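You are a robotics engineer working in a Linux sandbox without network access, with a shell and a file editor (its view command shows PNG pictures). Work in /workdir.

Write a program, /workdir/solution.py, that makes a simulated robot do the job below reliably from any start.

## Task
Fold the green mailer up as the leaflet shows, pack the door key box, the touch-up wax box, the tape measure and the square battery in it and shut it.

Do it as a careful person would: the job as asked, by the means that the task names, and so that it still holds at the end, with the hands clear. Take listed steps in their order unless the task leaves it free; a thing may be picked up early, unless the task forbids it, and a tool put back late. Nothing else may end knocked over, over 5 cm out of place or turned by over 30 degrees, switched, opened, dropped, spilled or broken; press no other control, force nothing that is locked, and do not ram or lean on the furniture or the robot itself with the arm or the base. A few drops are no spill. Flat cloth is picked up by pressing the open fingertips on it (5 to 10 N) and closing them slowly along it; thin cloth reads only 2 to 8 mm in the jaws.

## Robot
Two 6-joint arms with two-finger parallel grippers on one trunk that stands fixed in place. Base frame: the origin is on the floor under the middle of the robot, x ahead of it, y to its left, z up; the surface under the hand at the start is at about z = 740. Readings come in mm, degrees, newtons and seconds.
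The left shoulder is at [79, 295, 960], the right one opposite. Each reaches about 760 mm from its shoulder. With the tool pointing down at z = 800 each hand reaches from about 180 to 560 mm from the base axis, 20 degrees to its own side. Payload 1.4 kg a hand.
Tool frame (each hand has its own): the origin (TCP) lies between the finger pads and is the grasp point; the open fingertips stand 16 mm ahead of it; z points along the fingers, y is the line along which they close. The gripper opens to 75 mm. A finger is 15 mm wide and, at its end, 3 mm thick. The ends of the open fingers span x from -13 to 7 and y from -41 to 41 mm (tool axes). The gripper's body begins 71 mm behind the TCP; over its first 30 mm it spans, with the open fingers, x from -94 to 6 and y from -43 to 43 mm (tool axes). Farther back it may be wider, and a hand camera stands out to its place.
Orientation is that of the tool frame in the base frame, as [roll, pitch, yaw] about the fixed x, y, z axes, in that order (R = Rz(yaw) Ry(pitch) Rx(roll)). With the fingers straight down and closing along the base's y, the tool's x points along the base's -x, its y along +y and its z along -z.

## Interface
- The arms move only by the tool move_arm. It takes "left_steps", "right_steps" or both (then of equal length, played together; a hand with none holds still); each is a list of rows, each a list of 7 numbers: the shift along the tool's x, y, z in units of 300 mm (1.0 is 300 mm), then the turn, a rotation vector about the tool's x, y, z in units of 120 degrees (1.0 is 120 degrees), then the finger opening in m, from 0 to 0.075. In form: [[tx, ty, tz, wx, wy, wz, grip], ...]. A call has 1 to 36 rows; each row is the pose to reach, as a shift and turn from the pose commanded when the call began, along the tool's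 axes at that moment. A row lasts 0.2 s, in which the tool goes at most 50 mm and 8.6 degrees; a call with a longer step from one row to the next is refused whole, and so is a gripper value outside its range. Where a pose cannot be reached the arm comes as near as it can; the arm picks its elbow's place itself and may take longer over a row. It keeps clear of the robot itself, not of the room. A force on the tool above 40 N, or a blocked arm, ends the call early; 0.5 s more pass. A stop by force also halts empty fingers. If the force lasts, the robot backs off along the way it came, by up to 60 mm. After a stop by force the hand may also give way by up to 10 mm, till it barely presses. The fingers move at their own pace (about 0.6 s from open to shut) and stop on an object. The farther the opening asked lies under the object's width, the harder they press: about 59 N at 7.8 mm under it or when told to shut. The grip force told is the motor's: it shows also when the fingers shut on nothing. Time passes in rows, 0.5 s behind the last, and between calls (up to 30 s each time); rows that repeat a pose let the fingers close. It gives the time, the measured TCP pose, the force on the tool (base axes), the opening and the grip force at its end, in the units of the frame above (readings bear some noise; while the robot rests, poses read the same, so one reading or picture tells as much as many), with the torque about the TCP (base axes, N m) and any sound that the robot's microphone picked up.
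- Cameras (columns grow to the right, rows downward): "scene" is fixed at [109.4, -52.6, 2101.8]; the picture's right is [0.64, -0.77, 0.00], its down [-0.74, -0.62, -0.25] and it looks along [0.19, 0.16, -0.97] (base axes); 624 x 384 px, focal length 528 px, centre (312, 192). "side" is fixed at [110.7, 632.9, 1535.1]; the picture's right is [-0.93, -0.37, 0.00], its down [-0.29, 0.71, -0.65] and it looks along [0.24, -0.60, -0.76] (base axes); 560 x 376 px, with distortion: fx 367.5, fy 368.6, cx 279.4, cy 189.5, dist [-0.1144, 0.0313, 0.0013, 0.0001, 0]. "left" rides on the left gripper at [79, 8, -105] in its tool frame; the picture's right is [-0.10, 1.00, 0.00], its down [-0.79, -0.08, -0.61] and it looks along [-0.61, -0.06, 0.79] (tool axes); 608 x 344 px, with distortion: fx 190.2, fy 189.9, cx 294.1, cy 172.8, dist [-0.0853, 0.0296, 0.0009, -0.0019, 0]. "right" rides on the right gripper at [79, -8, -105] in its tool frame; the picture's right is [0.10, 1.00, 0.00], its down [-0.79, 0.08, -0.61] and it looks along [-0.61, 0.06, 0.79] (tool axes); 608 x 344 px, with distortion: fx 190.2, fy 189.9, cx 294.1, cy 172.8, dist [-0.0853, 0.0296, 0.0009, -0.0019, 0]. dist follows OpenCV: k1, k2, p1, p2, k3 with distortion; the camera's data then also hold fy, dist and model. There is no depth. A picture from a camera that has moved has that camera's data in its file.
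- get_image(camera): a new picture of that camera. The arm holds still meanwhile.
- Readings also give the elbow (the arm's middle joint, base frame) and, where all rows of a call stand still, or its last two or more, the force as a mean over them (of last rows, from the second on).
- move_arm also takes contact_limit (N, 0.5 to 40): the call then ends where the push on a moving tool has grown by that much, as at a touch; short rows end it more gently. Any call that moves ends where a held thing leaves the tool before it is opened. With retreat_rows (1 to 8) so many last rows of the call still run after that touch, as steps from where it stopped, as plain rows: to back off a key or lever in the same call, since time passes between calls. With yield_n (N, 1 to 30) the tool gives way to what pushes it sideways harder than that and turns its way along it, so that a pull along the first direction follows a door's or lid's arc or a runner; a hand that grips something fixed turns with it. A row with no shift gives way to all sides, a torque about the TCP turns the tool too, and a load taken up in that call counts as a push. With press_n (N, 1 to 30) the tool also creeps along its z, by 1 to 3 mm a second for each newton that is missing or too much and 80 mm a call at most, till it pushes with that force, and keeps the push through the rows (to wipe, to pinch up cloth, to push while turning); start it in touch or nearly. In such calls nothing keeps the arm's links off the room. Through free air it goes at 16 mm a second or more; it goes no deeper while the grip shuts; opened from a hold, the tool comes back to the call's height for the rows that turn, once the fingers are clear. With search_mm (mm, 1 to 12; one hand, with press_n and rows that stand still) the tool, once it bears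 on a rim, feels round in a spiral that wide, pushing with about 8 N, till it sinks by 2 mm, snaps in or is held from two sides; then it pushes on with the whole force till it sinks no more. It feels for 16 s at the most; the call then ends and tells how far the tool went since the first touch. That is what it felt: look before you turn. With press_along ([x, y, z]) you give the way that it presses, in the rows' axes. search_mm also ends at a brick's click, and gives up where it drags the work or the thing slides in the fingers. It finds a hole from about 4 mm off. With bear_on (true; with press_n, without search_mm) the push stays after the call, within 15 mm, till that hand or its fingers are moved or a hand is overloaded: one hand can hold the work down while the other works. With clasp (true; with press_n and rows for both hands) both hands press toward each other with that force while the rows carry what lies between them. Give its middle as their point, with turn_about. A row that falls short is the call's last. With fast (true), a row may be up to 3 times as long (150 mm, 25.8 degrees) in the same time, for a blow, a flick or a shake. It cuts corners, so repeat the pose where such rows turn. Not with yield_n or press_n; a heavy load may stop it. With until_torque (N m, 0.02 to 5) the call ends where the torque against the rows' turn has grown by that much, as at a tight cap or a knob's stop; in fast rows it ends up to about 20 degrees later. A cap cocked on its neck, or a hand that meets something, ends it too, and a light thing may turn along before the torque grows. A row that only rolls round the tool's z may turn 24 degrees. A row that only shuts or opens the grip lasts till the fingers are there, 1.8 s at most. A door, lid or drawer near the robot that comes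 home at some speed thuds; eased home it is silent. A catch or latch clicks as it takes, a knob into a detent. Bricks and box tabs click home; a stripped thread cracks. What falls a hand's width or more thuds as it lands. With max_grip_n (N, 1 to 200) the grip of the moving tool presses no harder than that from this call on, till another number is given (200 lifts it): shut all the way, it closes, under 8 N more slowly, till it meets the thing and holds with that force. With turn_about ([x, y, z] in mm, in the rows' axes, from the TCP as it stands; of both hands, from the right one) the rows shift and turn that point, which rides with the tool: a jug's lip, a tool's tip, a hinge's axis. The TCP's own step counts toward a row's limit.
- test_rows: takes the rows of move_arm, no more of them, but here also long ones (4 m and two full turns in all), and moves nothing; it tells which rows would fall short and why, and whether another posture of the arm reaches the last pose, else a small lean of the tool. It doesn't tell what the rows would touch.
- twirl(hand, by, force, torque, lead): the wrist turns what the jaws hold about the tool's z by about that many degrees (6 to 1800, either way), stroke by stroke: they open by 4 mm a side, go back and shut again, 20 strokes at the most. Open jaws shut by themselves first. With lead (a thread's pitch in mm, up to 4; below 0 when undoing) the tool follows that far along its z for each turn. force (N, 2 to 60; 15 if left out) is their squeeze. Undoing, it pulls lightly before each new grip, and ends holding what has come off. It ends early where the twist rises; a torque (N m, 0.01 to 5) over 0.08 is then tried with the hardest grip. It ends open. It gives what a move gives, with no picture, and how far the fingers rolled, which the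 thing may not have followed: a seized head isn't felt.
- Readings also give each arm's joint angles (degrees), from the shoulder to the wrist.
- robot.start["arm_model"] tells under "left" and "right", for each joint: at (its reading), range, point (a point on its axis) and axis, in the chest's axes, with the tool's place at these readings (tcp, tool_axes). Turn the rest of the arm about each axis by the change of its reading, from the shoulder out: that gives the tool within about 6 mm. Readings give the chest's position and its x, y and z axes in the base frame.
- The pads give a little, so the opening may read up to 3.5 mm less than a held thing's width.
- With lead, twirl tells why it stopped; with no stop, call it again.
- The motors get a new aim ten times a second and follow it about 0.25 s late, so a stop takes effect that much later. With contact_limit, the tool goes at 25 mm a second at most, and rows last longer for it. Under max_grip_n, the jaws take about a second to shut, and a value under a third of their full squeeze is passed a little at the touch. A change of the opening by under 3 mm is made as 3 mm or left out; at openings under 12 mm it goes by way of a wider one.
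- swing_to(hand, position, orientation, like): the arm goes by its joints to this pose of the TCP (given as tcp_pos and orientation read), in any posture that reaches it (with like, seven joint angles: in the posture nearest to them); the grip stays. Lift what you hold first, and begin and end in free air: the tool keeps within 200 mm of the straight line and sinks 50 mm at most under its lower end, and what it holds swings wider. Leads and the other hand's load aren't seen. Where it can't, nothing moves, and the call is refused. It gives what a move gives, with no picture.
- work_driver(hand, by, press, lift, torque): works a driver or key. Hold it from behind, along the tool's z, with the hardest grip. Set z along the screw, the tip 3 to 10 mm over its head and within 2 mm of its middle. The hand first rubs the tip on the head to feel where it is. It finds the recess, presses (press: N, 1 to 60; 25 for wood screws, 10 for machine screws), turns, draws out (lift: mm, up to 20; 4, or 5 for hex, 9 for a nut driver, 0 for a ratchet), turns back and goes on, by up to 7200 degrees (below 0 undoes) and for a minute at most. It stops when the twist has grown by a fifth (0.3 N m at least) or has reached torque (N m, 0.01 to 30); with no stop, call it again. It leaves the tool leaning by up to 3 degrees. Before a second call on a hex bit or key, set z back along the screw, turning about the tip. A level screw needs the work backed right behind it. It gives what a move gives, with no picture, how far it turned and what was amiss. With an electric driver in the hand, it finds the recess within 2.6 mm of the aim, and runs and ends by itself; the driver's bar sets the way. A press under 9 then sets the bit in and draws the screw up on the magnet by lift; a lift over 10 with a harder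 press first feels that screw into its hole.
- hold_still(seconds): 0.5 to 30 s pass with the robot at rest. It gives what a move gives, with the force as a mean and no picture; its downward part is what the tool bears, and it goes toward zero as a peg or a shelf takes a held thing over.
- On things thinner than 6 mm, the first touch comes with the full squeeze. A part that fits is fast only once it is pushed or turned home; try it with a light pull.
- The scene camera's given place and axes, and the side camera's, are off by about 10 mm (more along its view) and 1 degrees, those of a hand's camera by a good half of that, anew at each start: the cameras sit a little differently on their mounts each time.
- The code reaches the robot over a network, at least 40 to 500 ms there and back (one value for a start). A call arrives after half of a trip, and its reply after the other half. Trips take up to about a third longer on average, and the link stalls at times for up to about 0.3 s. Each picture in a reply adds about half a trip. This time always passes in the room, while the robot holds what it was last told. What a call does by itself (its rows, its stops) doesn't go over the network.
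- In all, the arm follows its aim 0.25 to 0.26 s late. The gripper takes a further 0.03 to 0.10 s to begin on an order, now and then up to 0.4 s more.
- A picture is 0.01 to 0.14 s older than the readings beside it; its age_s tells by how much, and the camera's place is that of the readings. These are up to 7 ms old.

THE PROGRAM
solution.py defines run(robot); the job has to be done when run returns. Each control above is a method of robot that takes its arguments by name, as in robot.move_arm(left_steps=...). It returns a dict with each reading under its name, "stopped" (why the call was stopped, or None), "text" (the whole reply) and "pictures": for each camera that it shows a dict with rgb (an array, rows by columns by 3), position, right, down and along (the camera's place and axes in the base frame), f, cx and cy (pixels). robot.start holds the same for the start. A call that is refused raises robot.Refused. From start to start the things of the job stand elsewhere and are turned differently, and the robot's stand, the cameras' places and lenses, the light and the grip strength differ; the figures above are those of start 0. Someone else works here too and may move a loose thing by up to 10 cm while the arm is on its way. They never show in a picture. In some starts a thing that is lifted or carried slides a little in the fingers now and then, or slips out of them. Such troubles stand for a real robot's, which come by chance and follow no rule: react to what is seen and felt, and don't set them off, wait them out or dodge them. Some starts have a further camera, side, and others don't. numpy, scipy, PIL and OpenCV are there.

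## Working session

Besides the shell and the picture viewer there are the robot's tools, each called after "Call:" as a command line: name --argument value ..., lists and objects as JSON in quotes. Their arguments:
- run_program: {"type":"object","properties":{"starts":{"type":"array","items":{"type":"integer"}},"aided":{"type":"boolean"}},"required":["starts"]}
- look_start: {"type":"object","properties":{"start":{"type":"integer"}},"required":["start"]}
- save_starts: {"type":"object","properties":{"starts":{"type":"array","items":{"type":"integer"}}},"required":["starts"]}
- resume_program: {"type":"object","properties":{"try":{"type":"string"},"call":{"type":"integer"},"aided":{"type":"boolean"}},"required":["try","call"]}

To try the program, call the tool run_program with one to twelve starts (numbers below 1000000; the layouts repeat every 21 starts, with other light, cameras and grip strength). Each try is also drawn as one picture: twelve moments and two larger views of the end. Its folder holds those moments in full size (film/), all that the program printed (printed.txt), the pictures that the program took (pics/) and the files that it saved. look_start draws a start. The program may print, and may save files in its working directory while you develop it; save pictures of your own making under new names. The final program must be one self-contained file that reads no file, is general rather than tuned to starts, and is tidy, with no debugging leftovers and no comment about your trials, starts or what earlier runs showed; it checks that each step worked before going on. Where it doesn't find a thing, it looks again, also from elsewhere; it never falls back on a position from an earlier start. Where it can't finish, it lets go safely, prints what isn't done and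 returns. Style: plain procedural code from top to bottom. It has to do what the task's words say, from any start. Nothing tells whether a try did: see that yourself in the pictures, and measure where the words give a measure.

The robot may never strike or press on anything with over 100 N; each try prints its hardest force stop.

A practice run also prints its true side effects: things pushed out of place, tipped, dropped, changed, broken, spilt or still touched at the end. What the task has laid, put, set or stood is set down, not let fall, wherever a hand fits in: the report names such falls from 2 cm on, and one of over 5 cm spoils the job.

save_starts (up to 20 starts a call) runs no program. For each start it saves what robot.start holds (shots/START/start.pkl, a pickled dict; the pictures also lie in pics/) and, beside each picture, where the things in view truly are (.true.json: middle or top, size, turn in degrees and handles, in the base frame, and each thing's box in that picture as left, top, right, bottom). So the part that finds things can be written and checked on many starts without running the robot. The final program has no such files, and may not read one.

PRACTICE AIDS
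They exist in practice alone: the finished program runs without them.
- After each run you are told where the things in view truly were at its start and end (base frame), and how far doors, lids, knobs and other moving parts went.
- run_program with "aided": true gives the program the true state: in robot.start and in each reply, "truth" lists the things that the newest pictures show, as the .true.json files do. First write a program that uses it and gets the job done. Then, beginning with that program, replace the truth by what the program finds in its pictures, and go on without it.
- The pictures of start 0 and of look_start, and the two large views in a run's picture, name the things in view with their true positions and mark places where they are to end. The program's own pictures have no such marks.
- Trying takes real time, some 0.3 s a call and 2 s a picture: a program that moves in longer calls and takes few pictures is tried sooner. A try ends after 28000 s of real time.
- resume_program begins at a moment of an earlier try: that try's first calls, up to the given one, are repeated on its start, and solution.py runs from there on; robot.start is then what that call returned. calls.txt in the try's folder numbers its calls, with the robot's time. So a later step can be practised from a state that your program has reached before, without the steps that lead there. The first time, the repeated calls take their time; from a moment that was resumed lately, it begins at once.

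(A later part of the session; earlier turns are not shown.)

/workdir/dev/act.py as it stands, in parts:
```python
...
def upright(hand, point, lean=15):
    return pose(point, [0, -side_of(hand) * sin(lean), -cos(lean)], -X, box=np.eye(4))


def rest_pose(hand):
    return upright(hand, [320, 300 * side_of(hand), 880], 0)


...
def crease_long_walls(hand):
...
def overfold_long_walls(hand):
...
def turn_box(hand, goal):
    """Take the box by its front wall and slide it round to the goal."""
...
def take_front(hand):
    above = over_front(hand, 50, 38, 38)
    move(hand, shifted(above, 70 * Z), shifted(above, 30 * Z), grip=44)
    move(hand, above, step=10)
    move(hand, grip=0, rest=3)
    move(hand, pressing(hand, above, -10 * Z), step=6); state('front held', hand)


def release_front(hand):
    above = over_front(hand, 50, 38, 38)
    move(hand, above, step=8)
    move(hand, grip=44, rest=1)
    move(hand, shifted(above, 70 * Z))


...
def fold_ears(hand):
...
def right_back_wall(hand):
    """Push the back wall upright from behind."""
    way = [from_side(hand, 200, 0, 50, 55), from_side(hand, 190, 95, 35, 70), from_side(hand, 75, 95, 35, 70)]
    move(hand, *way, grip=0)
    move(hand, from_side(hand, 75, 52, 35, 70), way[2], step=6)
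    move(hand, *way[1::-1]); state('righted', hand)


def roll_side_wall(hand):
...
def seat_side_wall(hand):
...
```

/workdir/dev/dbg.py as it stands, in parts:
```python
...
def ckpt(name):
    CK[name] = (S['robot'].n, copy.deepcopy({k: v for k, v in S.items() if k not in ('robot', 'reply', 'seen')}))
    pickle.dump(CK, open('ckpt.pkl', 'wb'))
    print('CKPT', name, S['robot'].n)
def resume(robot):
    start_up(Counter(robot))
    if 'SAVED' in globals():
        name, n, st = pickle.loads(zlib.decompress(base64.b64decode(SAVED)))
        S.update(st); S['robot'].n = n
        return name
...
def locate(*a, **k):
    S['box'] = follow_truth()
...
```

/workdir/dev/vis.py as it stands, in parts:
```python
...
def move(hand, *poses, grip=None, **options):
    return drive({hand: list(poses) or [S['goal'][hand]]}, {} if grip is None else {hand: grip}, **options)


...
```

```bash
cd /workdir; cat dev/vis.py dev/dbg.py dev/mk.py dev/e7.py
```

```text
FINGER = np.array([(-47.1, 1.9, -35.2), (-16.1, -0.2, -0.7), (-3.3, -0.4, 12.8), (5.1, -0.4, 13.4), (8.4, 1.4, 14.5),
                   (7.9, 6.9, -13.9), (8.3, 21.7, -50.3), (11.3, 21.2, -61.0)])


def nudged(T, x):
    return frame(Rot.from_rotvec(x[3:6], degrees=True).as_matrix() @ T[:3, :3], T[:3, 3] + x[:3])


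def solve(residuals, x, sigma, scale, rounds=4, centre=None):
    """Robust Gauss-Newton fit with a Gaussian prior. Gives the estimate and its covariance."""
    centre = np.zeros(len(x)) if centre is None else centre
    prior = 1 / np.asarray(sigma, float) ** 2
    for _ in range(rounds):
        r = residuals(x)
        J = np.array([(residuals(x + 0.01 * e) - r) / 0.01 for e in np.eye(len(x))]).T
        w = 1 / (scale ** 2 + r ** 2)
        cover = np.linalg.inv(J.T @ (J * w[:, None]) + np.diag(prior))
        x = x - cover @ (J.T @ (w * r) + prior * (x - centre))
    return x, cover


def normals_in_picture(pixels, ahead):
    t = ahead - pixels
    return np.stack([t[:, 1], -t[:, 0]], 1) / (np.linalg.norm(t, axis=1)[:, None] + 1e-9)


def best_step(score, offsets, reach):
    k = np.clip(np.argmax(score * (1 - 0.3 * (offsets / reach) ** 2), 1), 1, len(offsets) - 2)
    i = np.arange(len(k))
    a, b, c = score[i, k - 1], score[i, k], score[i, k + 1]
    return offsets[k] + 0.5 * np.clip(0.5 * (a - c) / np.minimum(a - 2 * b + c, -1e-6), -1, 1), b


def fit_mount(hand, pics):
    """Find how the hand's camera sits, from the outlines of the open fingers in its pictures."""
    given = inv(pics[0]['tool']) @ camera_frame(pics[0])
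    points, ahead = [], []
    for a, b, n in zip(FINGER, FINGER[1:], (8, 6, 1, 1, 7, 9, 5)):
        for side in (1, -1):
            for s in (np.arange(n) + 0.5) / n * 0.8 + 0.1:
                points.append((a + s * (b - a) + [0, 37.5, 0]) * [1, side, 1])
                ahead.append(points[-1] + side * unit(b - a) * [1, side, 1])
    rgb = cv2.GaussianBlur(np.mean([p['rgb'] for p in pics], 0).astype(np.float32), (0, 0), 0.7)
    light = rgb[..., 1] + 1.5 * np.maximum(0, rgb[..., 1] - (rgb[..., 0] + rgb[..., 2]) / 2)

    def outline(x):
        pixels = project(pics[0], nudged(given, x), points)[0]
        return pixels, normals_in_picture(pixels, project(pics[0], nudged(given, x), ahead)[0])

    def contrast(x):
        pixels, n = outline(x)
        outside, inside = sample(light, pixels + 3 * n), sample(light, pixels - 3 * n)
        return np.minimum((outside - inside) / (outside + inside + 10), 0.25).mean()

    x = max((np.array([a, b, c, 0, 0, 0.0]) for a in range(-15, 16, 3) for b in range(-9, 10, 3) for c in range(-18, 19, 3)), key=contrast)
    for reach in (5, 3, 2, 2):
        pixels, n = outline(x)
        offsets = np.arange(-reach - 1, reach + 1.01, 0.5)
        profile = sample(light, pixels[:, None] + offsets[None, :, None] * n[:, None])
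        shift, _ = best_step(profile[:, 4:] - profile[:, :-4], offsets[2:-2], 10 * reach)
        found = pixels + shift[:, None] * n
        x, _ = solve(lambda x: ((project(pics[0], nudged(given, x), points)[0] - found) * n).sum(1), x, [10] * 3 + [0.6] * 3, max(0.4, reach / 5))
    S['mount'][hand] = nudged(given, x)
    return np.median(np.abs(shift))


def own_fingers(pic):
    """Mask of what the gripper hides in its own camera's picture."""
    mask = np.zeros(pic['rgb'].shape[:2], np.float32)
    if pic['name'] in HANDS:
        finger = np.vstack([FINGER, [(11, 22, -68), (-40, 22, -68), (-80, 0, -50)]]) + [0, pic['width'] / 2, 0]
        body = [(12, -45, -60), (12, 45, -60), (5, 52, -90), (-20, 52, -140), (-20, -52, -140), (5, -52, -90)]
        for shape in (finger, finger * [1, -1, 1], body):
            cv2.fillPoly(mask, [np.round(project(pic, S['mount'][pic['name']], shape)[0]).astype(np.int32)], 1)
    return cv2.dilate(mask, np.ones((9, 9)))


def green_share(pic):
    """How much of each pixel is green card, from 0 to 1."""
    rgb = pic['rgb'].astype(np.float32)
    g = (rgb[..., 1] - (rgb[..., 0] + rgb[..., 2]) / 2) / (rgb.sum(-1) + 15)
    smooth = cv2.blur(g, (5, 5))
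    low = np.percentile(smooth, 25)
    card = smooth[smooth > low + 0.06]
    high = np.percentile(card, 50) if len(card) > 200 else low + 0.14
    return np.clip((g - low) / (high - low), 0, 1).astype(np.float32)


EDGE_PANEL, EDGE_POINT, EDGE_NORMAL = edge_samples()


def fit_flat(pic, C, sigma, reaches=(25, 16, 10, 6, 4, 3, 3), skip=()):
    """Refine the camera's frame C, given in the box frame, on the outline of the flat blank."""
    keep = ~((np.abs(np.abs(EDGE_POINT[:, 1]) - 55.5) < 3) & (np.abs(EDGE_POINT[:, 0]) < 136)) & ~np.isin(EDGE_PANEL, skip)
    P, N = EDGE_POINT[keep].copy(), EDGE_NORMAL[keep]
    P[:, 2] = np.where(((C[:3, 3] - P) * N).sum(1) > 0, 0, CARD)
    green, hidden = green_share(pic), own_fingers(pic)
    size = np.array(green.shape[::-1])
    x = np.zeros(6)
    for reach in reaches:
        pixels, depth = project(pic, nudged(C, x), P)
        n = normals_in_picture(pixels, project(pic, nudged(C, x), P + np.cross(N, Z))[0])
        n *= np.sign(((project(pic, nudged(C, x), P + N)[0] - pixels) * n).sum(1))[:, None]
        offsets = np.arange(-reach - 3, reach + 3.01, 0.5)
        run = np.cumsum(sample(green, pixels[:, None] + offsets[None, :, None] * n[:, None]), 1)
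        shift, strength = best_step((2 * run[:, 6:-6] - run[:, :-12] - run[:, 12:]) / 6, offsets[6:-6] + 0.25, reach)
        found = pixels + shift[:, None] * n
        ok = (strength > 0.4) & (depth > 20) & (found > 4).all(1) & (found < size - 5).all(1) & (sample(hidden, found) < 0.01)
        miss = lambda x: ((project(pic, nudged(C, x), P[ok])[0] - found[ok]) * n[ok]).sum(1)
        x, cover = solve(miss, x, sigma, max(0.7, reach / 4))
    return nudged(C, x), cover, int((np.abs(miss(x)) < 1.0).sum())


def gravity_share(q):
    upper, fore = np.sin(np.radians([q[1], q[1] + q[2] - 13.76]))
    return upper + 0.57 * fore - 1.3, fore - 0.85


def joint_error(q, e):
    shoulder, elbow = gravity_share(q)
    return e[:6] + np.array([0, e[9] * shoulder, e[10] * elbow, 0, 0, 0])


def true_pose(hand, q, e=None):
    e = S['error'][hand] if e is None else e
    T = pose_for(hand, q + joint_error(q, e))
    T[:3, 3] += e[6:9]
    return T @ nudged(np.eye(4), e[11:17])


def joints_to_read(hand, T):
    e = S['error'][hand]
    T = T @ inv(nudged(np.eye(4), e[11:17]))
    T[:3, 3] -= e[6:9]
    q = joints_for(hand, T)[0]
    return q - joint_error(q - e[:6], e)


def where(hand):
    return true_pose(hand, joints_for(hand, reading(hand))[0])


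def photo(camera):
    pic = dict(look(camera), name=camera)
    if camera in HANDS:
        pic.update(tool=reading(camera), width=S['reply'][camera + '_gripper_width'], q=joints_for(camera, reading(camera))[0])
    return pic


ERROR_SIGMA = np.array([1.0, 2, 2.5, 3, 2, 1.5, 4, 4, 4, 1.0, 1.5, 0.7, 0.5, 0.7, 0.3, 0.3, 0.3])


def box_frame(x):
    return frame(rot(Z, x[2]), [x[0], x[1], TABLE])


def fit_arms():
    """Fit the joint errors of both arms and the blank's places to all sightings so far."""
    count = len(ERROR_SIGMA)

    def residuals(x):
        out = []
        for hand, q, place, C, weight in S['sightings']:
            e = x[count * HANDS.index(hand):][:count]
            D = inv(box_frame(x[2 * count + 3 * place:])) @ true_pose(hand, q, e) @ S['mount'][hand]
            out.append(weight @ np.r_[D[:3, 3] - C[:3, 3], turn_of(D @ inv(C))])
        return np.concatenate(out)

    x = np.r_[S['error']['left'], S['error']['right'], np.ravel(S['places'])]
    centre = np.r_[np.zeros(2 * count), np.ravel(S['places'])]
    x, _ = solve(residuals, x, np.r_[ERROR_SIGMA, ERROR_SIGMA, [100] * 3 * len(S['places'])], 1.5, 5, centre)
    S['error'] = {'left': x[:count], 'right': x[count:2 * count]}
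    S['places'] = list(x[2 * count:].reshape(-1, 3))
    S['box'] = box_frame(S['places'][-1])
    return residuals(x)


def sight_blank(pic, **options):
    hand = pic['name']
    guess = inv(S['box']) @ true_pose(hand, pic['q']) @ S['mount'][hand]
    C, cover, hits = fit_flat(pic, guess, [30] * 3 + [8] * 3, **options)
    if hits >= 60:
        lever = np.eye(6)
        lever[:3, 3:] = -np.radians(np.cross(np.eye(3), C[:3, 3] - (C @ inv(S['mount'][hand]))[:3, 3])).T * -1
        noise = lever @ np.diag([0.8] * 3 + [0.2] * 3) ** 2 @ lever.T
        S['sightings'].append((hand, pic['q'], len(S['places']) - 1, C, np.linalg.inv(np.linalg.cholesky(4 * cover + noise))))
    return hits


def drive(paths, grips=None, step=25.0, turn=5.0, rest=0, **options):
    """Take the true hands through lists of poses, making up for joint errors and joint friction."""
    rows, openings = in_rows(S['goal'], paths, grips, step, turn)
    for h, poses in rows.items():
        joints = joints_for(h, reading(h))[0]
        lead = joints_for(h, S['cmd'][h])[0] - joints
        for i, T in enumerate(poses):
            q = joints_to_read(h, T)
            friction = np.array([0.3, np.clip(1.15 + 0.9 * gravity_share(q)[0], 0.8, 1.4), 0.65, 0.68, 0.7, 0.76])
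            moving = np.abs(q - joints) > 0.08
            lead = np.where(moving, friction * np.sign(q - joints), np.clip(lead, -friction, friction))
            joints = np.where(moving, q, joints)
            poses[i] = pose_for(h, np.clip(joints + lead, LOWEST + 1, HIGHEST - 1))
    stopped = play(rows, openings, step=48.0, turn=8.4, rest=rest, **options)
    S['goal'].update({h: where(h) for h in HANDS} if stopped else {h: path[-1] for h, path in paths.items()})
    return stopped


def move(hand, *poses, grip=None, **options):
    return drive({hand: list(poses) or [S['goal'][hand]]}, {} if grip is None else {hand: grip}, **options)


def start_up(robot):
    begin(robot)
    S['error'] = {h: np.zeros(len(ERROR_SIGMA)) for h in HANDS}
    S['goal'] = {h: reading(h) for h in HANDS}
    S['mount'], S['sightings'] = {}, []

import pickle, re
np.set_printoptions(precision=1, suppress=True, linewidth=200)
DOWN = np.diag([-1., 1, -1])
LOG = []
def truth():
    return {t['name'].replace('green mailer ', ''): t for t in S.get('seen', S['reply']).get('truth', [])}
def true_box(r=None):
    t = {t['name']: t for t in (r or S['reply'])['truth']}['green mailer']
    return frame(rot(Z, t['yaw']), [t['centre'][0], t['centre'][1], 740.0])
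def short(n):
    return ''.join(w[0] for w in n.split()).upper() if ' ' in n else n
def angles(r=None):
    r = r or S['reply']
    out = []
    for t in r.get('truth', []):
        if t['name'] == 'green mailer': out.append('box(%d,%d,%d;%d,%d)' % (*(np.array(t['centre']) - [0, 0, 741]), t['yaw'], t['tilt']))
    return ' '.join(out + sorted('%s=%.0f' % (short(t['name'][13:]), t['now']) for t in r.get('truth', []) if 'now' in t and abs(t['now']) > 0.9))
def show(tag, *hands):
    r = S['reply']
    for h in hands:
        T = reading(h); C = S['cmd'][h]
        print(tag, h[0], 't%.1f' % r['clock'], 'p', T[:3, 3], 'p-cmd', T[:3, 3] - C[:3, 3], 'rot', C[:3, :3] @ turn_of(inv(C) @ T), 'F', np.array(r[h + '_ft_force']), 'w', r[h + '_gripper_width'], r['stopped'] or '')
def snap(cam, tag=''):
    p = look(cam)
    LOG.append({'tag': tag, 'cam': cam, 'pic': p, 'reply': {k: v for k, v in S['reply'].items() if k != 'pictures'}, 'truth': S['seen'].get('truth'), 'cmd': dict(S['cmd'])})
    pickle.dump(LOG, open('log.pkl', 'wb'))
    return p

def tool(tip, z, x, offset=(0, 0, 16)):
    """pose in the world for a tip given in the box frame"""
    R = aim(z, x)
    return S['box'] @ frame(R, np.asarray(tip, float) - R @ offset)
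def tip(h, offset=(0, 0, 16)):
    return apply(inv(S['box']) @ where(h), offset)
def tell(tag, *hands):
    r = S['reply']
    for h in hands:
        G = apply(inv(S['box']) @ S['goal'][h], [0, 0, 16])
        print(tag, h[0], 't%.0f' % r['clock'], 'tip', tip(h), 'goal', G, 'F', np.array(r[h + '_ft_force']) @ S['box'][:3, :3], 'w', r[h + '_gripper_width'], r['stopped'] or '', r.get('sound') or '')
def calibrate():
    t = {t['name']: t for t in S['reply']['truth']}['green mailer']
    S['places'] = [np.array([t['centre'][0], t['centre'][1], t['yaw']])]
    S['box'] = box_frame(S['places'][0])
    c = S['box'][:3, 3]
    park = {'left': frame(DOWN, [300, 330, 900]), 'right': frame(DOWN, [300, -330, 900])}
    drive({h: [park[h]] for h in HANDS}, step=35, turn=6)
    for h in HANDS:
        s = 1 if h == 'left' else -1
        pics = []
        for d, z, x in (([20, 60 * s, 100], [0, 0, -1], [-1, 0, 0]), ([0, -30 * s, 60], [0, -0.4 * s, -1], [-1, 0, 0]), ([20, 70 * s, 60], [0.1, -0.3 * s, -1], [0, s, 0]), ([-50, 20 * s, 60], [0.4, 0, -1], [-1, 0.5 * s, 0])):
            move(h, frame(aim(z, x), c + d), rest=1, step=35, turn=6)
            pics.append(photo(h))
        print('mount', fit_mount(h, pics), S['mount'][h][:3, 3], [sight_blank(p) for p in pics])
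        move(h, park[h], step=35, turn=6)
    r = fit_arms()
    print('res', np.abs(r).max(), np.std(r), S['places'], S['error'])
def save_state():
    print('STATE', repr({k: S[k] for k in ('places',)}))
    pickle.dump({k: v for k, v in S.items() if k not in ('robot', 'reply', 'seen')}, open('state_%d.pkl' % S['reply']['clock'], 'wb'))
def test(h, *poses):
    rows = [inv(S['cmd'][h]) @ T for T in poses]
    r = S['robot'].test_rows(**{h + '_steps': [[*map(float, M[:3, 3] / 300), *map(float, turn_of(M) / 120), S['grip'][h] / 1000] for M in rows]})
    return r
import copy, base64, zlib
CK = {}
class Counter:
    def __init__(s, robot, n=0): s.robot, s.n, s.start, s.Refused = robot, n, robot.start, robot.Refused
    def __getattr__(s, name):
        def f(**k):
            s.n += 1
            return getattr(s.robot, name)(**k)
        return f
def ckpt(name):
    CK[name] = (S['robot'].n, copy.deepcopy({k: v for k, v in S.items() if k not in ('robot', 'reply', 'seen')}))
    pickle.dump(CK, open('ckpt.pkl', 'wb'))
    print('CKPT', name, S['robot'].n)
def resume(robot):
    start_up(Counter(robot))
    if 'SAVED' in globals():
        name, n, st = pickle.loads(zlib.decompress(base64.b64decode(SAVED)))
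        S.update(st); S['robot'].n = n
        return name
def true_angle(name):
    for t in S['reply']['truth']:
        if t['name'] == 'green mailer ' + name: return t['now']
def truth_pose():
    loc = {'front wall': (0, -54), 'back wall': (0, 54), 'right outer wall': (88.3, 0), 'left outer wall': (-88.3, 0)}
    t = {t['name']: t for t in S['reply']['truth']}['green mailer']
    return np.array([t['centre'][0], t['centre'][1], t['yaw']])
def follow_truth():
    """shift the believed box by what the truth has moved since the first call"""
    if 'truth0' not in S: S['truth0'] = (truth_pose(), S['places'][-1].copy())
    return box_frame(S['truth0'][1] + truth_pose() - S['truth0'][0])
def locate(*a, **k):
    S['box'] = follow_truth()
def state(tag, *hands):
    r = S['reply']
    print(tag, *['%s%s w%.0f F%s' % (h[0], tip(h, (2, 0, 13.5)).round().astype(int), r[h + '_gripper_width'], (np.array(r[h + '_ft_force']) @ S['box'][:3, :3]).round().astype(int)) for h in hands], angles(), (r['stopped'] or '')[:60], *re.findall(r'[^\n]*(?:click|thud|crack|[Ss]ound|hear)[^\n]*', r['text'])[:1], *['SHORT ' + x[:75] for x in re.findall(r'row \d+: ([^)]*short[^)]*)', r['text'].replace(' (1 is at the shoulder)', ''))[:1]])
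import sys, pickle, base64, zlib, glob, py_compile
src = ''.join(open('/workdir/dev/%s.py' % f).read() for f in sys.argv[1].split())
if len(sys.argv) > 2:
    d = glob.glob('/workdir/runs/%s*' % sys.argv[2])[0]
    n, st = pickle.load(open(d + '/ckpt.pkl', 'rb'))[sys.argv[3]]
    src += '\nSAVED = %r\n' % base64.b64encode(zlib.compress(pickle.dumps((sys.argv[3], n, st))))
    print('resume', d.split('/')[-1], n)
open('/workdir/solution.py', 'w').write(src)
py_compile.compile('/workdir/solution.py', doraise=True)

def run(robot):
    at = resume(robot)
    steps = ['lifted', 'creased', 'walls', 'turned', 'ears1', 'ears2', 'pushed', 'rolled', 'side1']
    for name in steps[steps.index(at) + 1:]:
        locate()
        if name == 'creased': crease_long_walls('left')
        if name == 'walls': overfold_long_walls('left')
        if name == 'turned':
            move('left', rest_pose('left'))
            turn_box('right', np.array([420, 0, -90]))
        if name == 'ears1':
            take_front('right'); locate(); fold_ears('left'); release_front('right')
        if name == 'ears2':
            move('right', upright('right', [380, -250, 850], 30))
            take_front('left'); locate(); fold_ears('right')
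        if name == 'pushed':
            h = 'right'
            def wait(t): S['reply'] = S['robot'].hold_still(seconds=t); state('wait%d' % t)
            move(h, from_side(h, 200, 0, 50, 55), from_side(h, 190, 95, 35, 70), from_side(h, 75, 95, 35, 70)); state('behind', h)
            for t in (1, 30):
                move(h, from_side(h, 75, 56, 35, 70), step=6); state('push', h); wait(t)
                move(h, from_side(h, 75, 95, 35, 70), step=6); state('off', h); wait(5); wait(20)
            move(h, from_side(h, 190, 95, 35, 70), from_side(h, 220, 0, 60, 55))
        if name == 'rolled': roll_side_wall('right')
        if name == 'side1': seat_side_wall('right')
        ckpt(name)
```

```bash
cd /workdir; cat dev/act.py
```

```text
TIP = np.array([2, 0, 13.5])
STIFFNESS = np.array([80, 80, 80, 10, 10, 10])


def other(hand):
    return HANDS[1 - HANDS.index(hand)]


def side_of(hand):
    return 1 if hand == 'left' else -1


def width(hand):
    return S['reply'][hand + '_gripper_width']


def pose(point, z, x, jaw=(0, 0, 0), box=None):
    """The hand's pose with a fingertip at this point of the box frame; jaw leads from the middle of the tips to that tip."""
    R = aim(z, x)
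    offset = [2, np.sign(R[:, 1] @ jaw) * np.linalg.norm(jaw), 13.5]
    return (S['box'] if box is None else box) @ frame(R, np.asarray(point, float) - R @ offset)


def shifted(T, by):
    return frame(T[:3, :3], T[:3, 3] + by)


def pressing(hand, T, force):
    """The pose to ask for so that the fingertips, held up at the pose T, push with this force."""
    q = joints_for(hand, T)[0]
    levers = np.array([apply(pose_for(hand, q + e), TIP) - apply(pose_for(hand, q - e), TIP) for e in np.eye(6)]) / 2
    return pose_for(hand, q + np.degrees(np.degrees(levers @ force) / 1000 / STIFFNESS))


def upright(hand, point, lean=15):
    return pose(point, [0, -side_of(hand) * sin(lean), -cos(lean)], -X, box=np.eye(4))


def rest_pose(hand):
    return upright(hand, [320, 300 * side_of(hand), 880], 0)


def wrapped(degrees):
    return (degrees + 180) % 360 - 180


def place_of(box):
    return np.array([box[0, 3], box[1, 3], np.degrees(np.arctan2(box[1, 0], box[0, 0]))])


def drag_blank(goal, limit):
    """Slide the flat blank toward the goal under one fingertip of each hand, by 50 degrees at most."""
    start = place_of(S['box'])
    turn = wrapped(goal[2] - start[2])
    share = min(1.0, 50 / max(abs(turn), 1))
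    boxes = []
    for s in np.linspace(0, share, 7):
        box = box_frame(start + s * np.r_[goal[:2] - start[:2], turn])
        box[0, 3] -= max(0, apply(box, EDGE_POINT)[:, 0].max() - limit)
        boxes.append(box)
    boxes[0] = S['box']
    spots = np.array([(u, v, CARD) for u in range(-180, 181, 20) for v in range(-90, 251, 20)], float)
    inside = [any(cv2.pointPolygonTest(np.array(p[3], np.float32), (u, v), False) >= 0 for p in PANELS.values()) for u, v, _ in spots]
    spots = spots[inside & (np.linalg.norm(spots[:, None] - EDGE_POINT, axis=2).min(1) > 14)]
    tracks = np.stack([apply(box, spots) for box in boxes], 1)
    paths = {}
    for h in HANDS:
        liked = [np.clip(limit - 240, 330, 400), tracks[:, :, 1].mean() + 110 * side_of(h)]
        track = tracks[np.argmin((((tracks[:, :, :2] - liked) * [1, 1.3]) ** 2).sum(2).max(1))]
        paths[h] = [upright(h, p) for p in track]
    drive({h: [shifted(paths[h][0], 70 * Z), shifted(paths[h][0], 25 * Z)] for h in HANDS}, {h: 0 for h in HANDS})
    ahead = {h: shifted(paths[h][-1], 16 * (paths[h][-1] - paths[h][-2])[:3, 3] / max(3, np.linalg.norm((paths[h][-1] - paths[h][-2])[:3, 3]))) for h in HANDS}
    drive({h: [shifted(paths[h][0], -9 * Z)] for h in HANDS}, step=6); state('pressed', *HANDS)
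    drive({h: [shifted(T, -9 * Z) for T in paths[h] + [ahead[h]]] for h in HANDS}, step=8, rest=1)
    print('lag', [(where(h) - paths[h][-1])[:3, 3] for h in HANDS], [S['reply'][h + '_ft_force'] for h in HANDS], place_of(boxes[-1]))
    drive({h: [shifted(paths[h][-1], 15 * Z)] for h in HANDS}, step=5)
    drive({h: [shifted(paths[h][-1], 70 * Z)] for h in HANDS})
    S['box'] = boxes[-1]


def across(v, z, lean, jaw=0.0, x=20, box=None):
    """A pose for the blank lying crosswise: x mm beyond its middle, the fingers pointing toward the lid by lean."""
    near = -np.sign(S['box'][0, 0])
    return pose([-near * x, v, z], [0, sin(lean), -cos(lean)], near * X, jaw * Y, box)


def on_front(angle, radius=34, raised=0):
    """The hand gripping the front wall, with the base raised about the back crease."""
    box = S['box'] @ inv(panel_frames({'back': raised})['back'])
    return across(-54 - radius * cos(angle), CARD / 2 + radius * sin(angle), 90 - angle, box=box)


def lift_front_edge(hand):
    """Pinch the front wall between its edge and the base and roll the hand, so that the edge stays raised."""
    move(hand, across(-42, 60, 2.5, 37.5, 28), across(-42, 25, 2.5, 37.5, 28), grip=75, max_grip_n=200)
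    move(hand, across(-42, -38, 2.5, 37.5, 28), step=6, rest=1); state('press', hand)
    move(hand, grip=0, max_grip_n=12, rest=3); state('shut', hand)
    if width(hand) < 45:
        return
    jaw = width(hand) / 2
    move(hand, across(-42, -38, -22, jaw, 28), turn=3, rest=15); state('rolled', hand)
    move(hand, across(-42, -10, -22, jaw, 28), step=8)
    move(hand, grip=75, rest=1)
    move(hand, across(-42, 30, -22, 37.5, 28), step=10, max_grip_n=200); state('off', hand)


def crease_long_walls(hand):
    back = other(hand)
    drive({hand: [across(-90, 70, 10), across(-150, 40, 60, -17), across(-130, 15, 60, -17)],
           back: [across(130, 100, -30), across(100, 50, -30), across(85, 20, -30)]}, {hand: 34, back: 0})
    drive({hand: [across(-124, 5, 60, -17), across(-122, -4, 60, -17)], back: [across(85, 1, -30), pressing(back, across(85, 0, -30), -14 * Z)]}, step=5); state('down', hand, back)
    move(hand, across(-88, -4, 60, -17), step=5, rest=1); state('under', hand)
    move(hand, on_front(30), grip=0, rest=3); state('grip', hand, back)
    move(hand, *[on_front(30 - a / 4, raised=a) for a in range(10, 71, 10)], rest=2); state('raised', hand, back)
    move(back, across(85, 1, -30), across(85, 15, -30), step=8)
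    drive({hand: [on_front(30 - a / 4, raised=a) for a in (60, 45, 30, 15, 0)], back: [across(100, 50, -30), across(130, 100, -30), across(140, 140, -30)]}); state('lowered', hand, back)
    move(hand, *[on_front(a) for a in (45, 60, 75, 90, 105, 115, 100, 85, 70, 60)]); state('60', hand)
    move(hand, grip=30, rest=1)
    move(hand, on_front(60, 90)); state('off', hand)


def behind(v, sign, radius, angle, lean):
    """The shut fingers against the outside of a long wall."""
    return across(v + sign * (radius * cos(angle) + 4 * sin(angle)), CARD / 2 + radius * sin(angle) - 4 * cos(angle), -sign * lean)


def in_box(vector):
    return S['box'][:3, :3] @ vector


def overfold_long_walls(hand):
    back = other(hand)
    drive({hand: [across(-140, 70, 45), behind(-54, -1, 45, 25, 55)], back: [across(40, 110, -25), across(24, 18, -25)]}, {hand: 0, back: 0})
    move(back, across(24, 1, -25), pressing(back, across(24, 0, -25), -14 * Z), step=5); state('hold', hand, back)
    front = [pressing(hand, behind(-54, -1, 42, a, lean), in_box(force)) for a, lean, force in
             ((60, 55, (0, 1, 0)), (90, 55, (0, 4, -1)), (115, 50, (0, 4.5, -4)), (138, 50, (0, 3, -7.5)))]
    move(hand, *front, step=6, rest=3); state('flat', hand, back)
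    move(back, across(24, 1, -25), across(24, 20, -25), step=8)
    move(back, across(80, 120, -25), across(220, 190, -40), across(300, 130, -55), across(290, 40, -60), across(210, 35, -60)); state('round', hand, back)
    move(back, *[behind(54, 1, r, a, lean) for r, a, lean in ((150, 28, 60), (120, 42, 60), (95, 55, 60), (65, 68, 60), (45, 80, 55))], step=12); state('80', back)
    rear = [pressing(back, behind(54, 1, 42, a, lean), in_box(force)) for a, lean, force in
            ((90, 50, (0, -3, -1)), (115, 40, (0, -4.5, -4)), (140, 25, (0, -4, -7)))]
    move(back, *rear, step=6, rest=3); state('pressed', hand, back)
    S['reply'] = S['robot'].hold_still(seconds=30); state('held', hand, back)
    move(back, *rear[::-1], behind(54, 1, 45, 70, 55), across(130, 60, -55), step=10); state('back off', back)
    move(hand, *front[::-1], across(-140, 70, 45), step=10); state('front off', hand)


def over_front(hand, u, z, lean, x=None):
    """The hand astride the front wall, leaning along it toward its own side, with the camera on that side."""
    s = -side_of(hand)
    return pose([s * u, -54, z], [-s * sin(lean), 0, -cos(lean)], s * X if x is None else x)


def turn_box(hand, goal):
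    """Take the box by its front wall and slide it round to the goal."""
    start = place_of(S['box'])
    move(hand, across(130, 260, -20), over_front(hand, 30, 280, 0), over_front(hand, 30, 80, 0), grip=50)
    move(hand, over_front(hand, 30, 34, 0), step=10)
    move(hand, grip=0, rest=3); state('taken', hand)
    held = inv(S['box']) @ S['goal'][hand]
    boxes = [box_frame(start + s * np.r_[goal[:2] - start[:2], wrapped(goal[2] - start[2])]) for s in np.linspace(0, 1, 7)]
    move(hand, *[shifted(box @ held, 2 * Z) for box in boxes], step=12, turn=3.5, rest=1)
    S['box'] = boxes[-1]; state('turned', hand)
    move(hand, grip=50, rest=1)
    move(hand, over_front(hand, 30, 100, 0))


def take_front(hand):
    above = over_front(hand, 50, 38, 38)
    move(hand, shifted(above, 70 * Z), shifted(above, 30 * Z), grip=44)
    move(hand, above, step=10)
    move(hand, grip=0, rest=3)
    move(hand, pressing(hand, above, -10 * Z), step=6); state('front held', hand)


def release_front(hand):
    above = over_front(hand, 50, 38, 38)
    move(hand, above, step=8)
    move(hand, grip=44, rest=1)
    move(hand, shifted(above, 70 * Z))


def on_ear(hand, end, angle, out, near, twist, radius=36, z=27):
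    s = -side_of(hand)
    point = [s * (85 + radius * cos(angle) + 6 * sin(angle)), end * (54 - radius * sin(angle) + 6 * cos(angle)), z]
    return pose(point, [-s * sin(out) / cos(out), sin(near) / cos(near), -1], [-s * cos(twist), -sin(twist), 0])


def fold_ears(hand):
    s = -side_of(hand)
    for end, course in ((1, ((-30, 42, -10, 0), (0, 42, -5, 0), (45, 42, 5, 0), (90, 38, 20, 10), (125, 32, 28, 10), (155, 28, 32, 10))),
                        (-1, ((-25, 30, 10, 20), (0, 30, 10, 20), (45, 30, 5, 20), (90, 30, 0, 15), (125, 25, -5, 15), (155, 25, -10, 15)))):
        angles = np.arange(course[0][0], 156, 15)
        path = [on_ear(hand, end, a, *[np.interp(a, np.array(course)[:, 0], column) for column in np.array(course).T[1:]]) for a in np.r_[angles, 155]]
        push = [in_box([-s * sin(a), -end * cos(a), 0]) * max(a, 0) / 60 for a in np.r_[angles, 155]]
        move(hand, shifted(path[0], in_box([s * 70, -end * 0, 50])), shifted(path[0], in_box([s * 40, 0, 10])), path[0], grip=0); state('at ear', hand)
        move(hand, *[pressing(hand, T, F) for T, F in zip(path, push)], step=8, rest=10); state('ear %d' % end, hand, other(hand))
        snap(other(hand))
        move(hand, *path[:-7:-1], shifted(path[-7], in_box([s * 70, 0, 20])), step=15); state('let go', hand)


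def from_side(hand, u, v, z, lean, near=0, jaw=0.0):
    """A pose at the box's end on the hand's own side; with jaw, the point is the inner fingertip."""
    s = -side_of(hand)
    R = rot(Y, s * lean) @ rot(X, near)
    return pose([s * u, v, z], R @ -Z, R @ -Y, R @ X * -s * jaw)


def on_inner_wall(hand, outer, roll, lean, near, opening, radius=40):
    """The inner fingertip against the side flap, with its outer wall and its roll at these angles."""
    F = panel_frames({'right outer': outer, 'right top': roll / 2, 'right inner': roll / 2})['right inner']
    u, _, z = apply(F, [153.2 + radius, 0, -2 * cos(roll / 2)])
    return from_side(hand, u, -10, z, lean, near, opening / 2)


ROLL = np.array([(8, 0, 60, 0, 0), (30, 15, 60, 0, 0), (50, 30, 60, 5, 0), (65, 45, 60, 10, 40), (80, 60, 58, 15, 66), (90, 80, 52, 20, 72),
                 (92, 100, 42, 25, 64), (92, 120, 30, 25, 54), (92, 140, 18, 25, 42), (92, 160, 8, 25, 28), (91, 170, 4, 25, 19)])


def clicks():
    return S['reply']['text'].count('click')


def right_back_wall(hand):
    """Push the back wall upright from behind."""
    way = [from_side(hand, 200, 0, 50, 55), from_side(hand, 190, 95, 35, 70), from_side(hand, 75, 95, 35, 70)]
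    move(hand, *way, grip=0)
    move(hand, from_side(hand, 75, 52, 35, 70), way[2], step=6)
    move(hand, *way[1::-1]); state('righted', hand)


def roll_side_wall(hand):
    holder = other(hand)
    above = over_front(holder, 50, 38, 38)
    drive({holder: [above, shifted(above, 32 * Z)], hand: [from_side(hand, 240, -28, 60, 55), from_side(hand, 240, -28, 25, 60)]}, {hand: 0}, step=15); state('lifted', hand, holder)
    move(hand, from_side(hand, 230, -28, 6, 60), from_side(hand, 196, -28, 6, 60), step=10); state('under', hand)
    drive({holder: [shifted(above, 28 * Z), above, pressing(holder, above, -12 * Z)],
           hand: [from_side(hand, 192, -25, 30, 60), from_side(hand, 186, -20, 42, 60), on_inner_wall(hand, *ROLL[1])]}, step=8); state('down', hand, holder)
    move(hand, *[on_inner_wall(hand, *r) for r in ROLL[1:]], grip=ROLL[1:, 4], step=6, turn=3); state('rolled', hand)


def seat_side_wall(hand):
    heard = 0
    for z in (53, 49, 56, 52):
        move(hand, from_side(hand, 85, -5, z, 6, 25), grip=18, step=5, rest=1); state('raised', hand)
        move(hand, grip=0, rest=3); state('pinched', hand)
        heard += clicks()
        for lean in (-10, -18, -25):
            move(hand, pressing(hand, from_side(hand, 85, -5, z, lean, 25), -8 * Z), step=4, turn=3, rest=1); state('lean %d' % lean, hand)
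            heard += clicks()
        move(hand, from_side(hand, 85, -5, z, -8, 25), grip=20, step=5, turn=4); state('open', hand)
        heard += clicks()
        if heard >= 2:
            break
    move(hand, from_side(hand, 85, -5, 60, 0, 25), from_side(hand, 100, -20, 100, 10, 25), from_side(hand, 190, -20, 130, 30, 15), grip=30); state('off', hand)


def on_wing(hand, angle, out, near, twist, radius=38):
    s = -side_of(hand)
    point = [s * (77 + radius * cos(angle) + 6 * sin(angle)), 62 - radius * sin(angle) + 6 * cos(angle), 106]
    return pose(point, [-s * sin(out) / cos(out), sin(near) / cos(near), -1], [-s * cos(twist), -sin(twist), 0])


WING_COURSE = np.array(((-30, 50, -10, 0), (0, 48, -5, 0), (45, 46, 5, 0), (90, 42, 20, 10), (125, 38, 30, 10), (165, 34, 36, 10)))


def fold_wing(hand):
    s = -side_of(hand)
    angles = np.arange(-30, 166, 15)
    path = [on_wing(hand, a, *[np.interp(a, WING_COURSE[:, 0], column) for column in WING_COURSE.T[1:]]) for a in angles]
    push = [in_box([-s * sin(a), -cos(a), 0]) * np.clip(a / 10, 0, 4) for a in angles]
    move(hand, shifted(path[0], in_box([s * 80, -60, 20])), shifted(path[0], in_box([s * 50, 0, 10])), path[0], grip=0); state('at wing', hand)
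    move(hand, *[pressing(hand, T, F) for T, F in zip(path, push)], step=8, rest=10); state('wing', hand, other(hand))
    move(hand, *path[:-8:-1], shifted(path[-7], in_box([s * 80, -10, 20])), step=15); state('let go', hand)


def on_tuck(lid, tuck, radius, depth=0.0):
    """A point of the tuck flap in the box frame, and the flap's direction."""
    F = panel_frames({'back': 86, 'lid': lid, 'tuck': tuck})['tuck']
    return apply(F, [0, 216.5 + radius, CARD / 2 - depth]), F[:3, 1]


def holding_tuck(hand, lid, tuck, radius=34):
    point, along = on_tuck(lid, tuck, radius)
    return pose(point + side_of(hand) * -10 * X, -along, -side_of(hand) * X)
```

```bash
cd /workdir; cat > dev/e7.py <<'EOF'


def run(robot):
    at = resume(robot)
    steps = ['lifted', 'creased', 'walls', 'turned', 'ears1', 'ears2', 'pushed', 'rolled', 'side1', 'swapped', 'rolled2', 'side2']
    for name in steps[steps.index(at) + 1:]:
        locate()
        if name == 'creased': crease_long_walls('left')
        if name == 'walls': overfold_long_walls('left')
        if name == 'turned':
            move('left', rest_pose('left'))
            turn_box('right', np.array([420, 0, -90]))
        if name == 'ears1':
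            take_front('right'); locate(); fold_ears('left'); release_front('right')
        if name == 'ears2':
            move('right', upright('right', [380, -250, 850], 30))
            take_front('left'); locate(); fold_ears('right')
        if name == 'pushed': right_back_wall('right')
        if name == 'rolled': roll_side_wall('right')
        if name == 'side1': seat_side_wall('right')
        if name == 'swapped':
            release_front('left')
            move('left', upright('left', [380, 250, 850], 30))
            locate(); take_front('right')
        if name == 'rolled2': roll_side_wall('left')
        if name == 'side2': seat_side_wall('left')
        ckpt(name)
EOF
python3 dev/mk.py "base cam model vis dbg act e7" 024 pushed
```

```text
resume 024_start11 104
```

Call:
resume_program --try "024_start11" --call 104 --aided true

```text
start 11: the program ran to its end; ended at 584 s after 68 calls; force stops 0; side effects: welcome box front is still touched; picture: runs/028_start11/film.png
truly, at the start (base frame, mm): green mailer middle [469.0, 137.0, 741.0], turned 179.0 degrees; door key box middle [395.0, 387.0, 748.0], turned 0.0 degrees; green mailer inside top [469.0, 133.0, 743.0], turned 179.0 degrees; touch-up wax box middle [521.0, 399.0, 748.0], turned 165.0 degrees; tape measure middle [532.0, -152.0, 748.0], turned 99.0 degrees; square battery middle [340.0, -327.0, 748.0], turned -6.0 degrees; green mailer right front ear middle [362.0, 221.0, 741.0], turned to -0.0 degrees (shut 90.0, open 0.0); green mailer right inner wall middle [287.0, 140.0, 741.0], turned to 0.0 degrees (shut 90.0, open 0.0); green mailer right wall top middle [319.0, 140.0, 741.0], turned to 0.0 degrees (shut 90.0, open 0.0); green mailer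 right outer wall middle [351.0, 139.0, 741.0], turned to 0.0 degrees (shut 90.0, open 0.0); green mailer front wall middle [471.0, 219.0, 741.0], turned to -0.0 degrees (shut 90.0, open 0.0); green mailer right back ear middle [358.0, 57.0, 741.0], turned to 0.0 degrees (shut 90.0, open 0.0); green mailer back wall middle [467.0, 53.0, 741.0], turned to 0.0 degrees (shut 90.0, open 0.0); green mailer left front ear middle [579.0, 216.0, 741.0], turned to -0.0 degrees (shut 90.0, open 0.0); green mailer right lid wing middle [367.0, -26.0, 742.0], turned to -0.0 degrees (shut 90.0, open 0.0); green mailer left outer wall middle [586.0, 134.0, 741.0], turned to -0.0 degrees (shut 90.0, open 0.0)
truly, at the end (base frame, mm): green mailer middle [438.0, -14.0, 743.0], turned -91.0 degrees; door key box middle [395.0, 387.0, 748.0], turned 0.0 degrees; green mailer inside top [442.0, -14.0, 745.0], turned -91.0 degrees; touch-up wax box middle [521.0, 399.0, 748.0], turned 165.0 degrees; tape measure middle [533.0, -154.0, 748.0], turned 103.0 degrees; square battery middle [340.0, -327.0, 748.0], turned -6.0 degrees; green mailer right front ear middle [407.0, -99.0, 769.0], turned to 88.9 degrees (shut 90.0, open 0.0); green mailer front wall middle [384.0, -14.0, 772.0], turned to 90.6 degrees (shut 90.0, open 0.0); green mailer right inner wall middle [436.0, -124.0, 801.0], turned to 72.5 degrees (shut 90.0, open 0.0); green mailer right outer wall middle [436.0, -124.0, 761.0], turned to 41.5 degrees (shut 90.0, open 0.0); green mailer right wall top middle [436.0, -147.0, 783.0], turned to 35.5 degrees (shut 90.0, open 0.0); green mailer right back ear middle [472.0, -103.0, 773.0], turned to 81.4 degrees (shut 90.0, open 0.0); green mailer left wall top middle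 [440.0, 109.0, 794.0], turned to 35.3 degrees (shut 90.0, open 0.0); green mailer back wall middle [496.0, -15.0, 772.0], turned to 80.9 degrees (shut 90.0, open 0.0); green mailer left inner wall middle [439.0, 83.0, 808.0], turned to 71.7 degrees (shut 90.0, open 0.0); green mailer right lid wing middle [509.0, -115.0, 851.0], turned to 0.1 degrees (shut 90.0, open 0.0)
truly, parts that move: green mailer right front ear turns from 90 (shut) to 0 (open) degrees: -0 at the start, -0 to 90 on the way, 88.9 at the end; green mailer right inner wall turns from 90 (shut) to 0 (open) degrees: 0 at the start, 0 to 122.4 on the way, 72.5 at the end; green mailer right wall top turns from 90 (shut) to 0 (open) degrees: 0 at the start, -0.1 to 66.4 on the way, 35.5 at the end; green mailer right outer wall turns from 90 (shut) to 0 (open) degrees: 0 at the start, 0 to 90.5 on the way, 41.5 at the end; green mailer front wall turns from 90 (shut) to 0 (open) degrees: -0 at the start, -0 to 91.5 on the way, 90.6 at the end; green mailer right back ear turns from 90 (shut) to 0 (open) degrees: 0 at the start, 0 to 96.3 on the way, 81.4 at the end; green mailer back wall turns from 90 (shut) to 0 (open) degrees: 0 at the start, 0 to 82.4 on the way, 80.9 at the end; green mailer left front ear turns from 90 (shut) to 0 (open) degrees: -0 at the start, -0 to 94.6 on the way, 89.9 at the end
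T=36 
raised l[-86  -9  45] w18 F[ 4  4 -1] box(436,-11,4;-91,2) FW=90 LBE=89 LFE=90 LIW=109 LOW=89 LWT=52 RFE=89 RIW=73 ROW=41 RWT=36 
pinched l[-90 -11  43] w10 F[3 2 0] box(435,-10,3;-90,1) FW=91 LBE=90 LFE=90 LIW=120 LOW=90 LWT=58 RFE=89 RIW=73 ROW=41 RWT=36 
lean -10 l[-84 -10  38] w10 F[-8 -5  6] box(437,-18,1;-91,0) FW=91 LBE=90 LFE=90 LIW=118 LOW=90 LWT=61 RFE=89 RIW=73 ROW=41 RWT=36 
lean -18 l[-82  -7  41] w12 F[-10  -6   7] box(439,-19,3;-92,1) FW=91 LBE=90 LFE=90 LIW=117 LOW=90 LWT=63 RFE=89 RIW=73 ROW=41 RWT=36 
lean -25 l[-83  -7  41] w16 F[-12  -6   9] box(439,-19,3;-92,1) FW=91 LBE=90 LFE=90 LIW=116 LOW=90 LWT=63 RFE=89 RIW=73 ROW=41 RWT=36 
open l[-86 -10  42] w20 F[ 5  6 -2] box(437,-14,3;-91,1) FW=90 LBE=89 LFE=90 LIW=114 LOW=90 LWT=53 RFE=89 RIW=73 ROW=42 RWT=36 
raised l[-86 -11  48] w17 F[ 4  6 -2] box(436,-11,4;-91,2) FW=90 LBE=89 LFE=90 LIW=109 LOW=89 LWT=51 RFE=89 RIW=72 ROW=42 RWT=36 
pinched l[-92 -11  46] w9 F[6 5 0] box(437,-8,4;-90,1) FW=91 LBE=90 LFE=90 LIW=121 LOW=90 LWT=57 RFE=89 RIW=72 ROW=42 RWT=36 
lean -10 l[-85 -11  44] w10 F[-8 -5  5] box(437,-16,2;-91,1) FW=91 LBE=90 LFE=90 LIW=117 LOW=90 LWT=62 RFE=89 RIW=72 ROW=42 RWT=36 
lean -18 l[-84 -10  45] w12 F[-9 -4  7] box(439,-17,3;-92,2) FW=91 LBE=90 LFE=90 LIW=115 LOW=90 LWT=64 RFE=89 RIW=72 ROW=42 RWT=36 
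lean -25 l[-84 -10  45] w14 F[-11  -5   7] box(439,-17,3;-92,2) FW=91 LBE=90 LFE=90 LIW=115 LOW=90 LWT=65 RFE=89 RIW=72 ROW=42 RWT=36 
open l[-86 -11  48] w19 F[ 5  4 -1] box(437,-13,3;-91,2) FW=90 LBE=89 LFE=90 LIW=113 LOW=90 LWT=51 RFE=89 RIW=72 ROW=42 RWT=36 
raised l[-85 -10  48] w18 F[ 4  4 -1] box(438,-14,3;-91,1) FW=90 LBE=89 LFE=90 LIW=106 LOW=89 LWT=51 RFE=89 RIW=72 ROW=42 RWT=36 
pinched l[-89 -10  46] w9 F[ 5  4 -1] box(439,-12,2;-91,0) FW=90 LBE=90 LFE=90 LIW=120 LOW=90 LWT=58 RFE=89 RIW=72 ROW=42 RWT=36 
lean -10 l[-84 -11  43] w10 F[-8 -5  7] box(439,-18,1;-91,0) FW=90 LBE=90 LFE=90 LIW=116 LOW=90 LWT=64 RFE=89 RIW=72 ROW=42 RWT=36 
lean -18 l[-82  -9  42] w12 F[-9 -4  8] box(440,-20,1;-92,0) FW=90 LBE=90 LFE=90 LIW=114 LOW=90 LWT=66 RFE=89 RIW=72 ROW=42 RWT=36 
lean -25 l[-82  -8  42] w14 F[-10  -4   8] box(441,-21,1;-92,0) FW=90 LBE=90 LFE=90 LIW=114 LOW=90 LWT=66 RFE=89 RIW=72 ROW=42 RWT=36 
open l[-85 -11  44] w19 F[ 5  6 -3] box(438,-15,2;-91,1) FW=90 LBE=89 LFE=90 LIW=113 LOW=90 LWT=53 RFE=89 RIW=72 ROW=42 RWT=36 
off l[-195  -18  129] w30 F[ 0 -7  0] box(438,-14,2;-91,1) BW=81 FW=91 LIW=72 LWT=35 RBE=81 RFE=89 RIW=72 ROW=42 RWT=36 
CKPT side2 172
```

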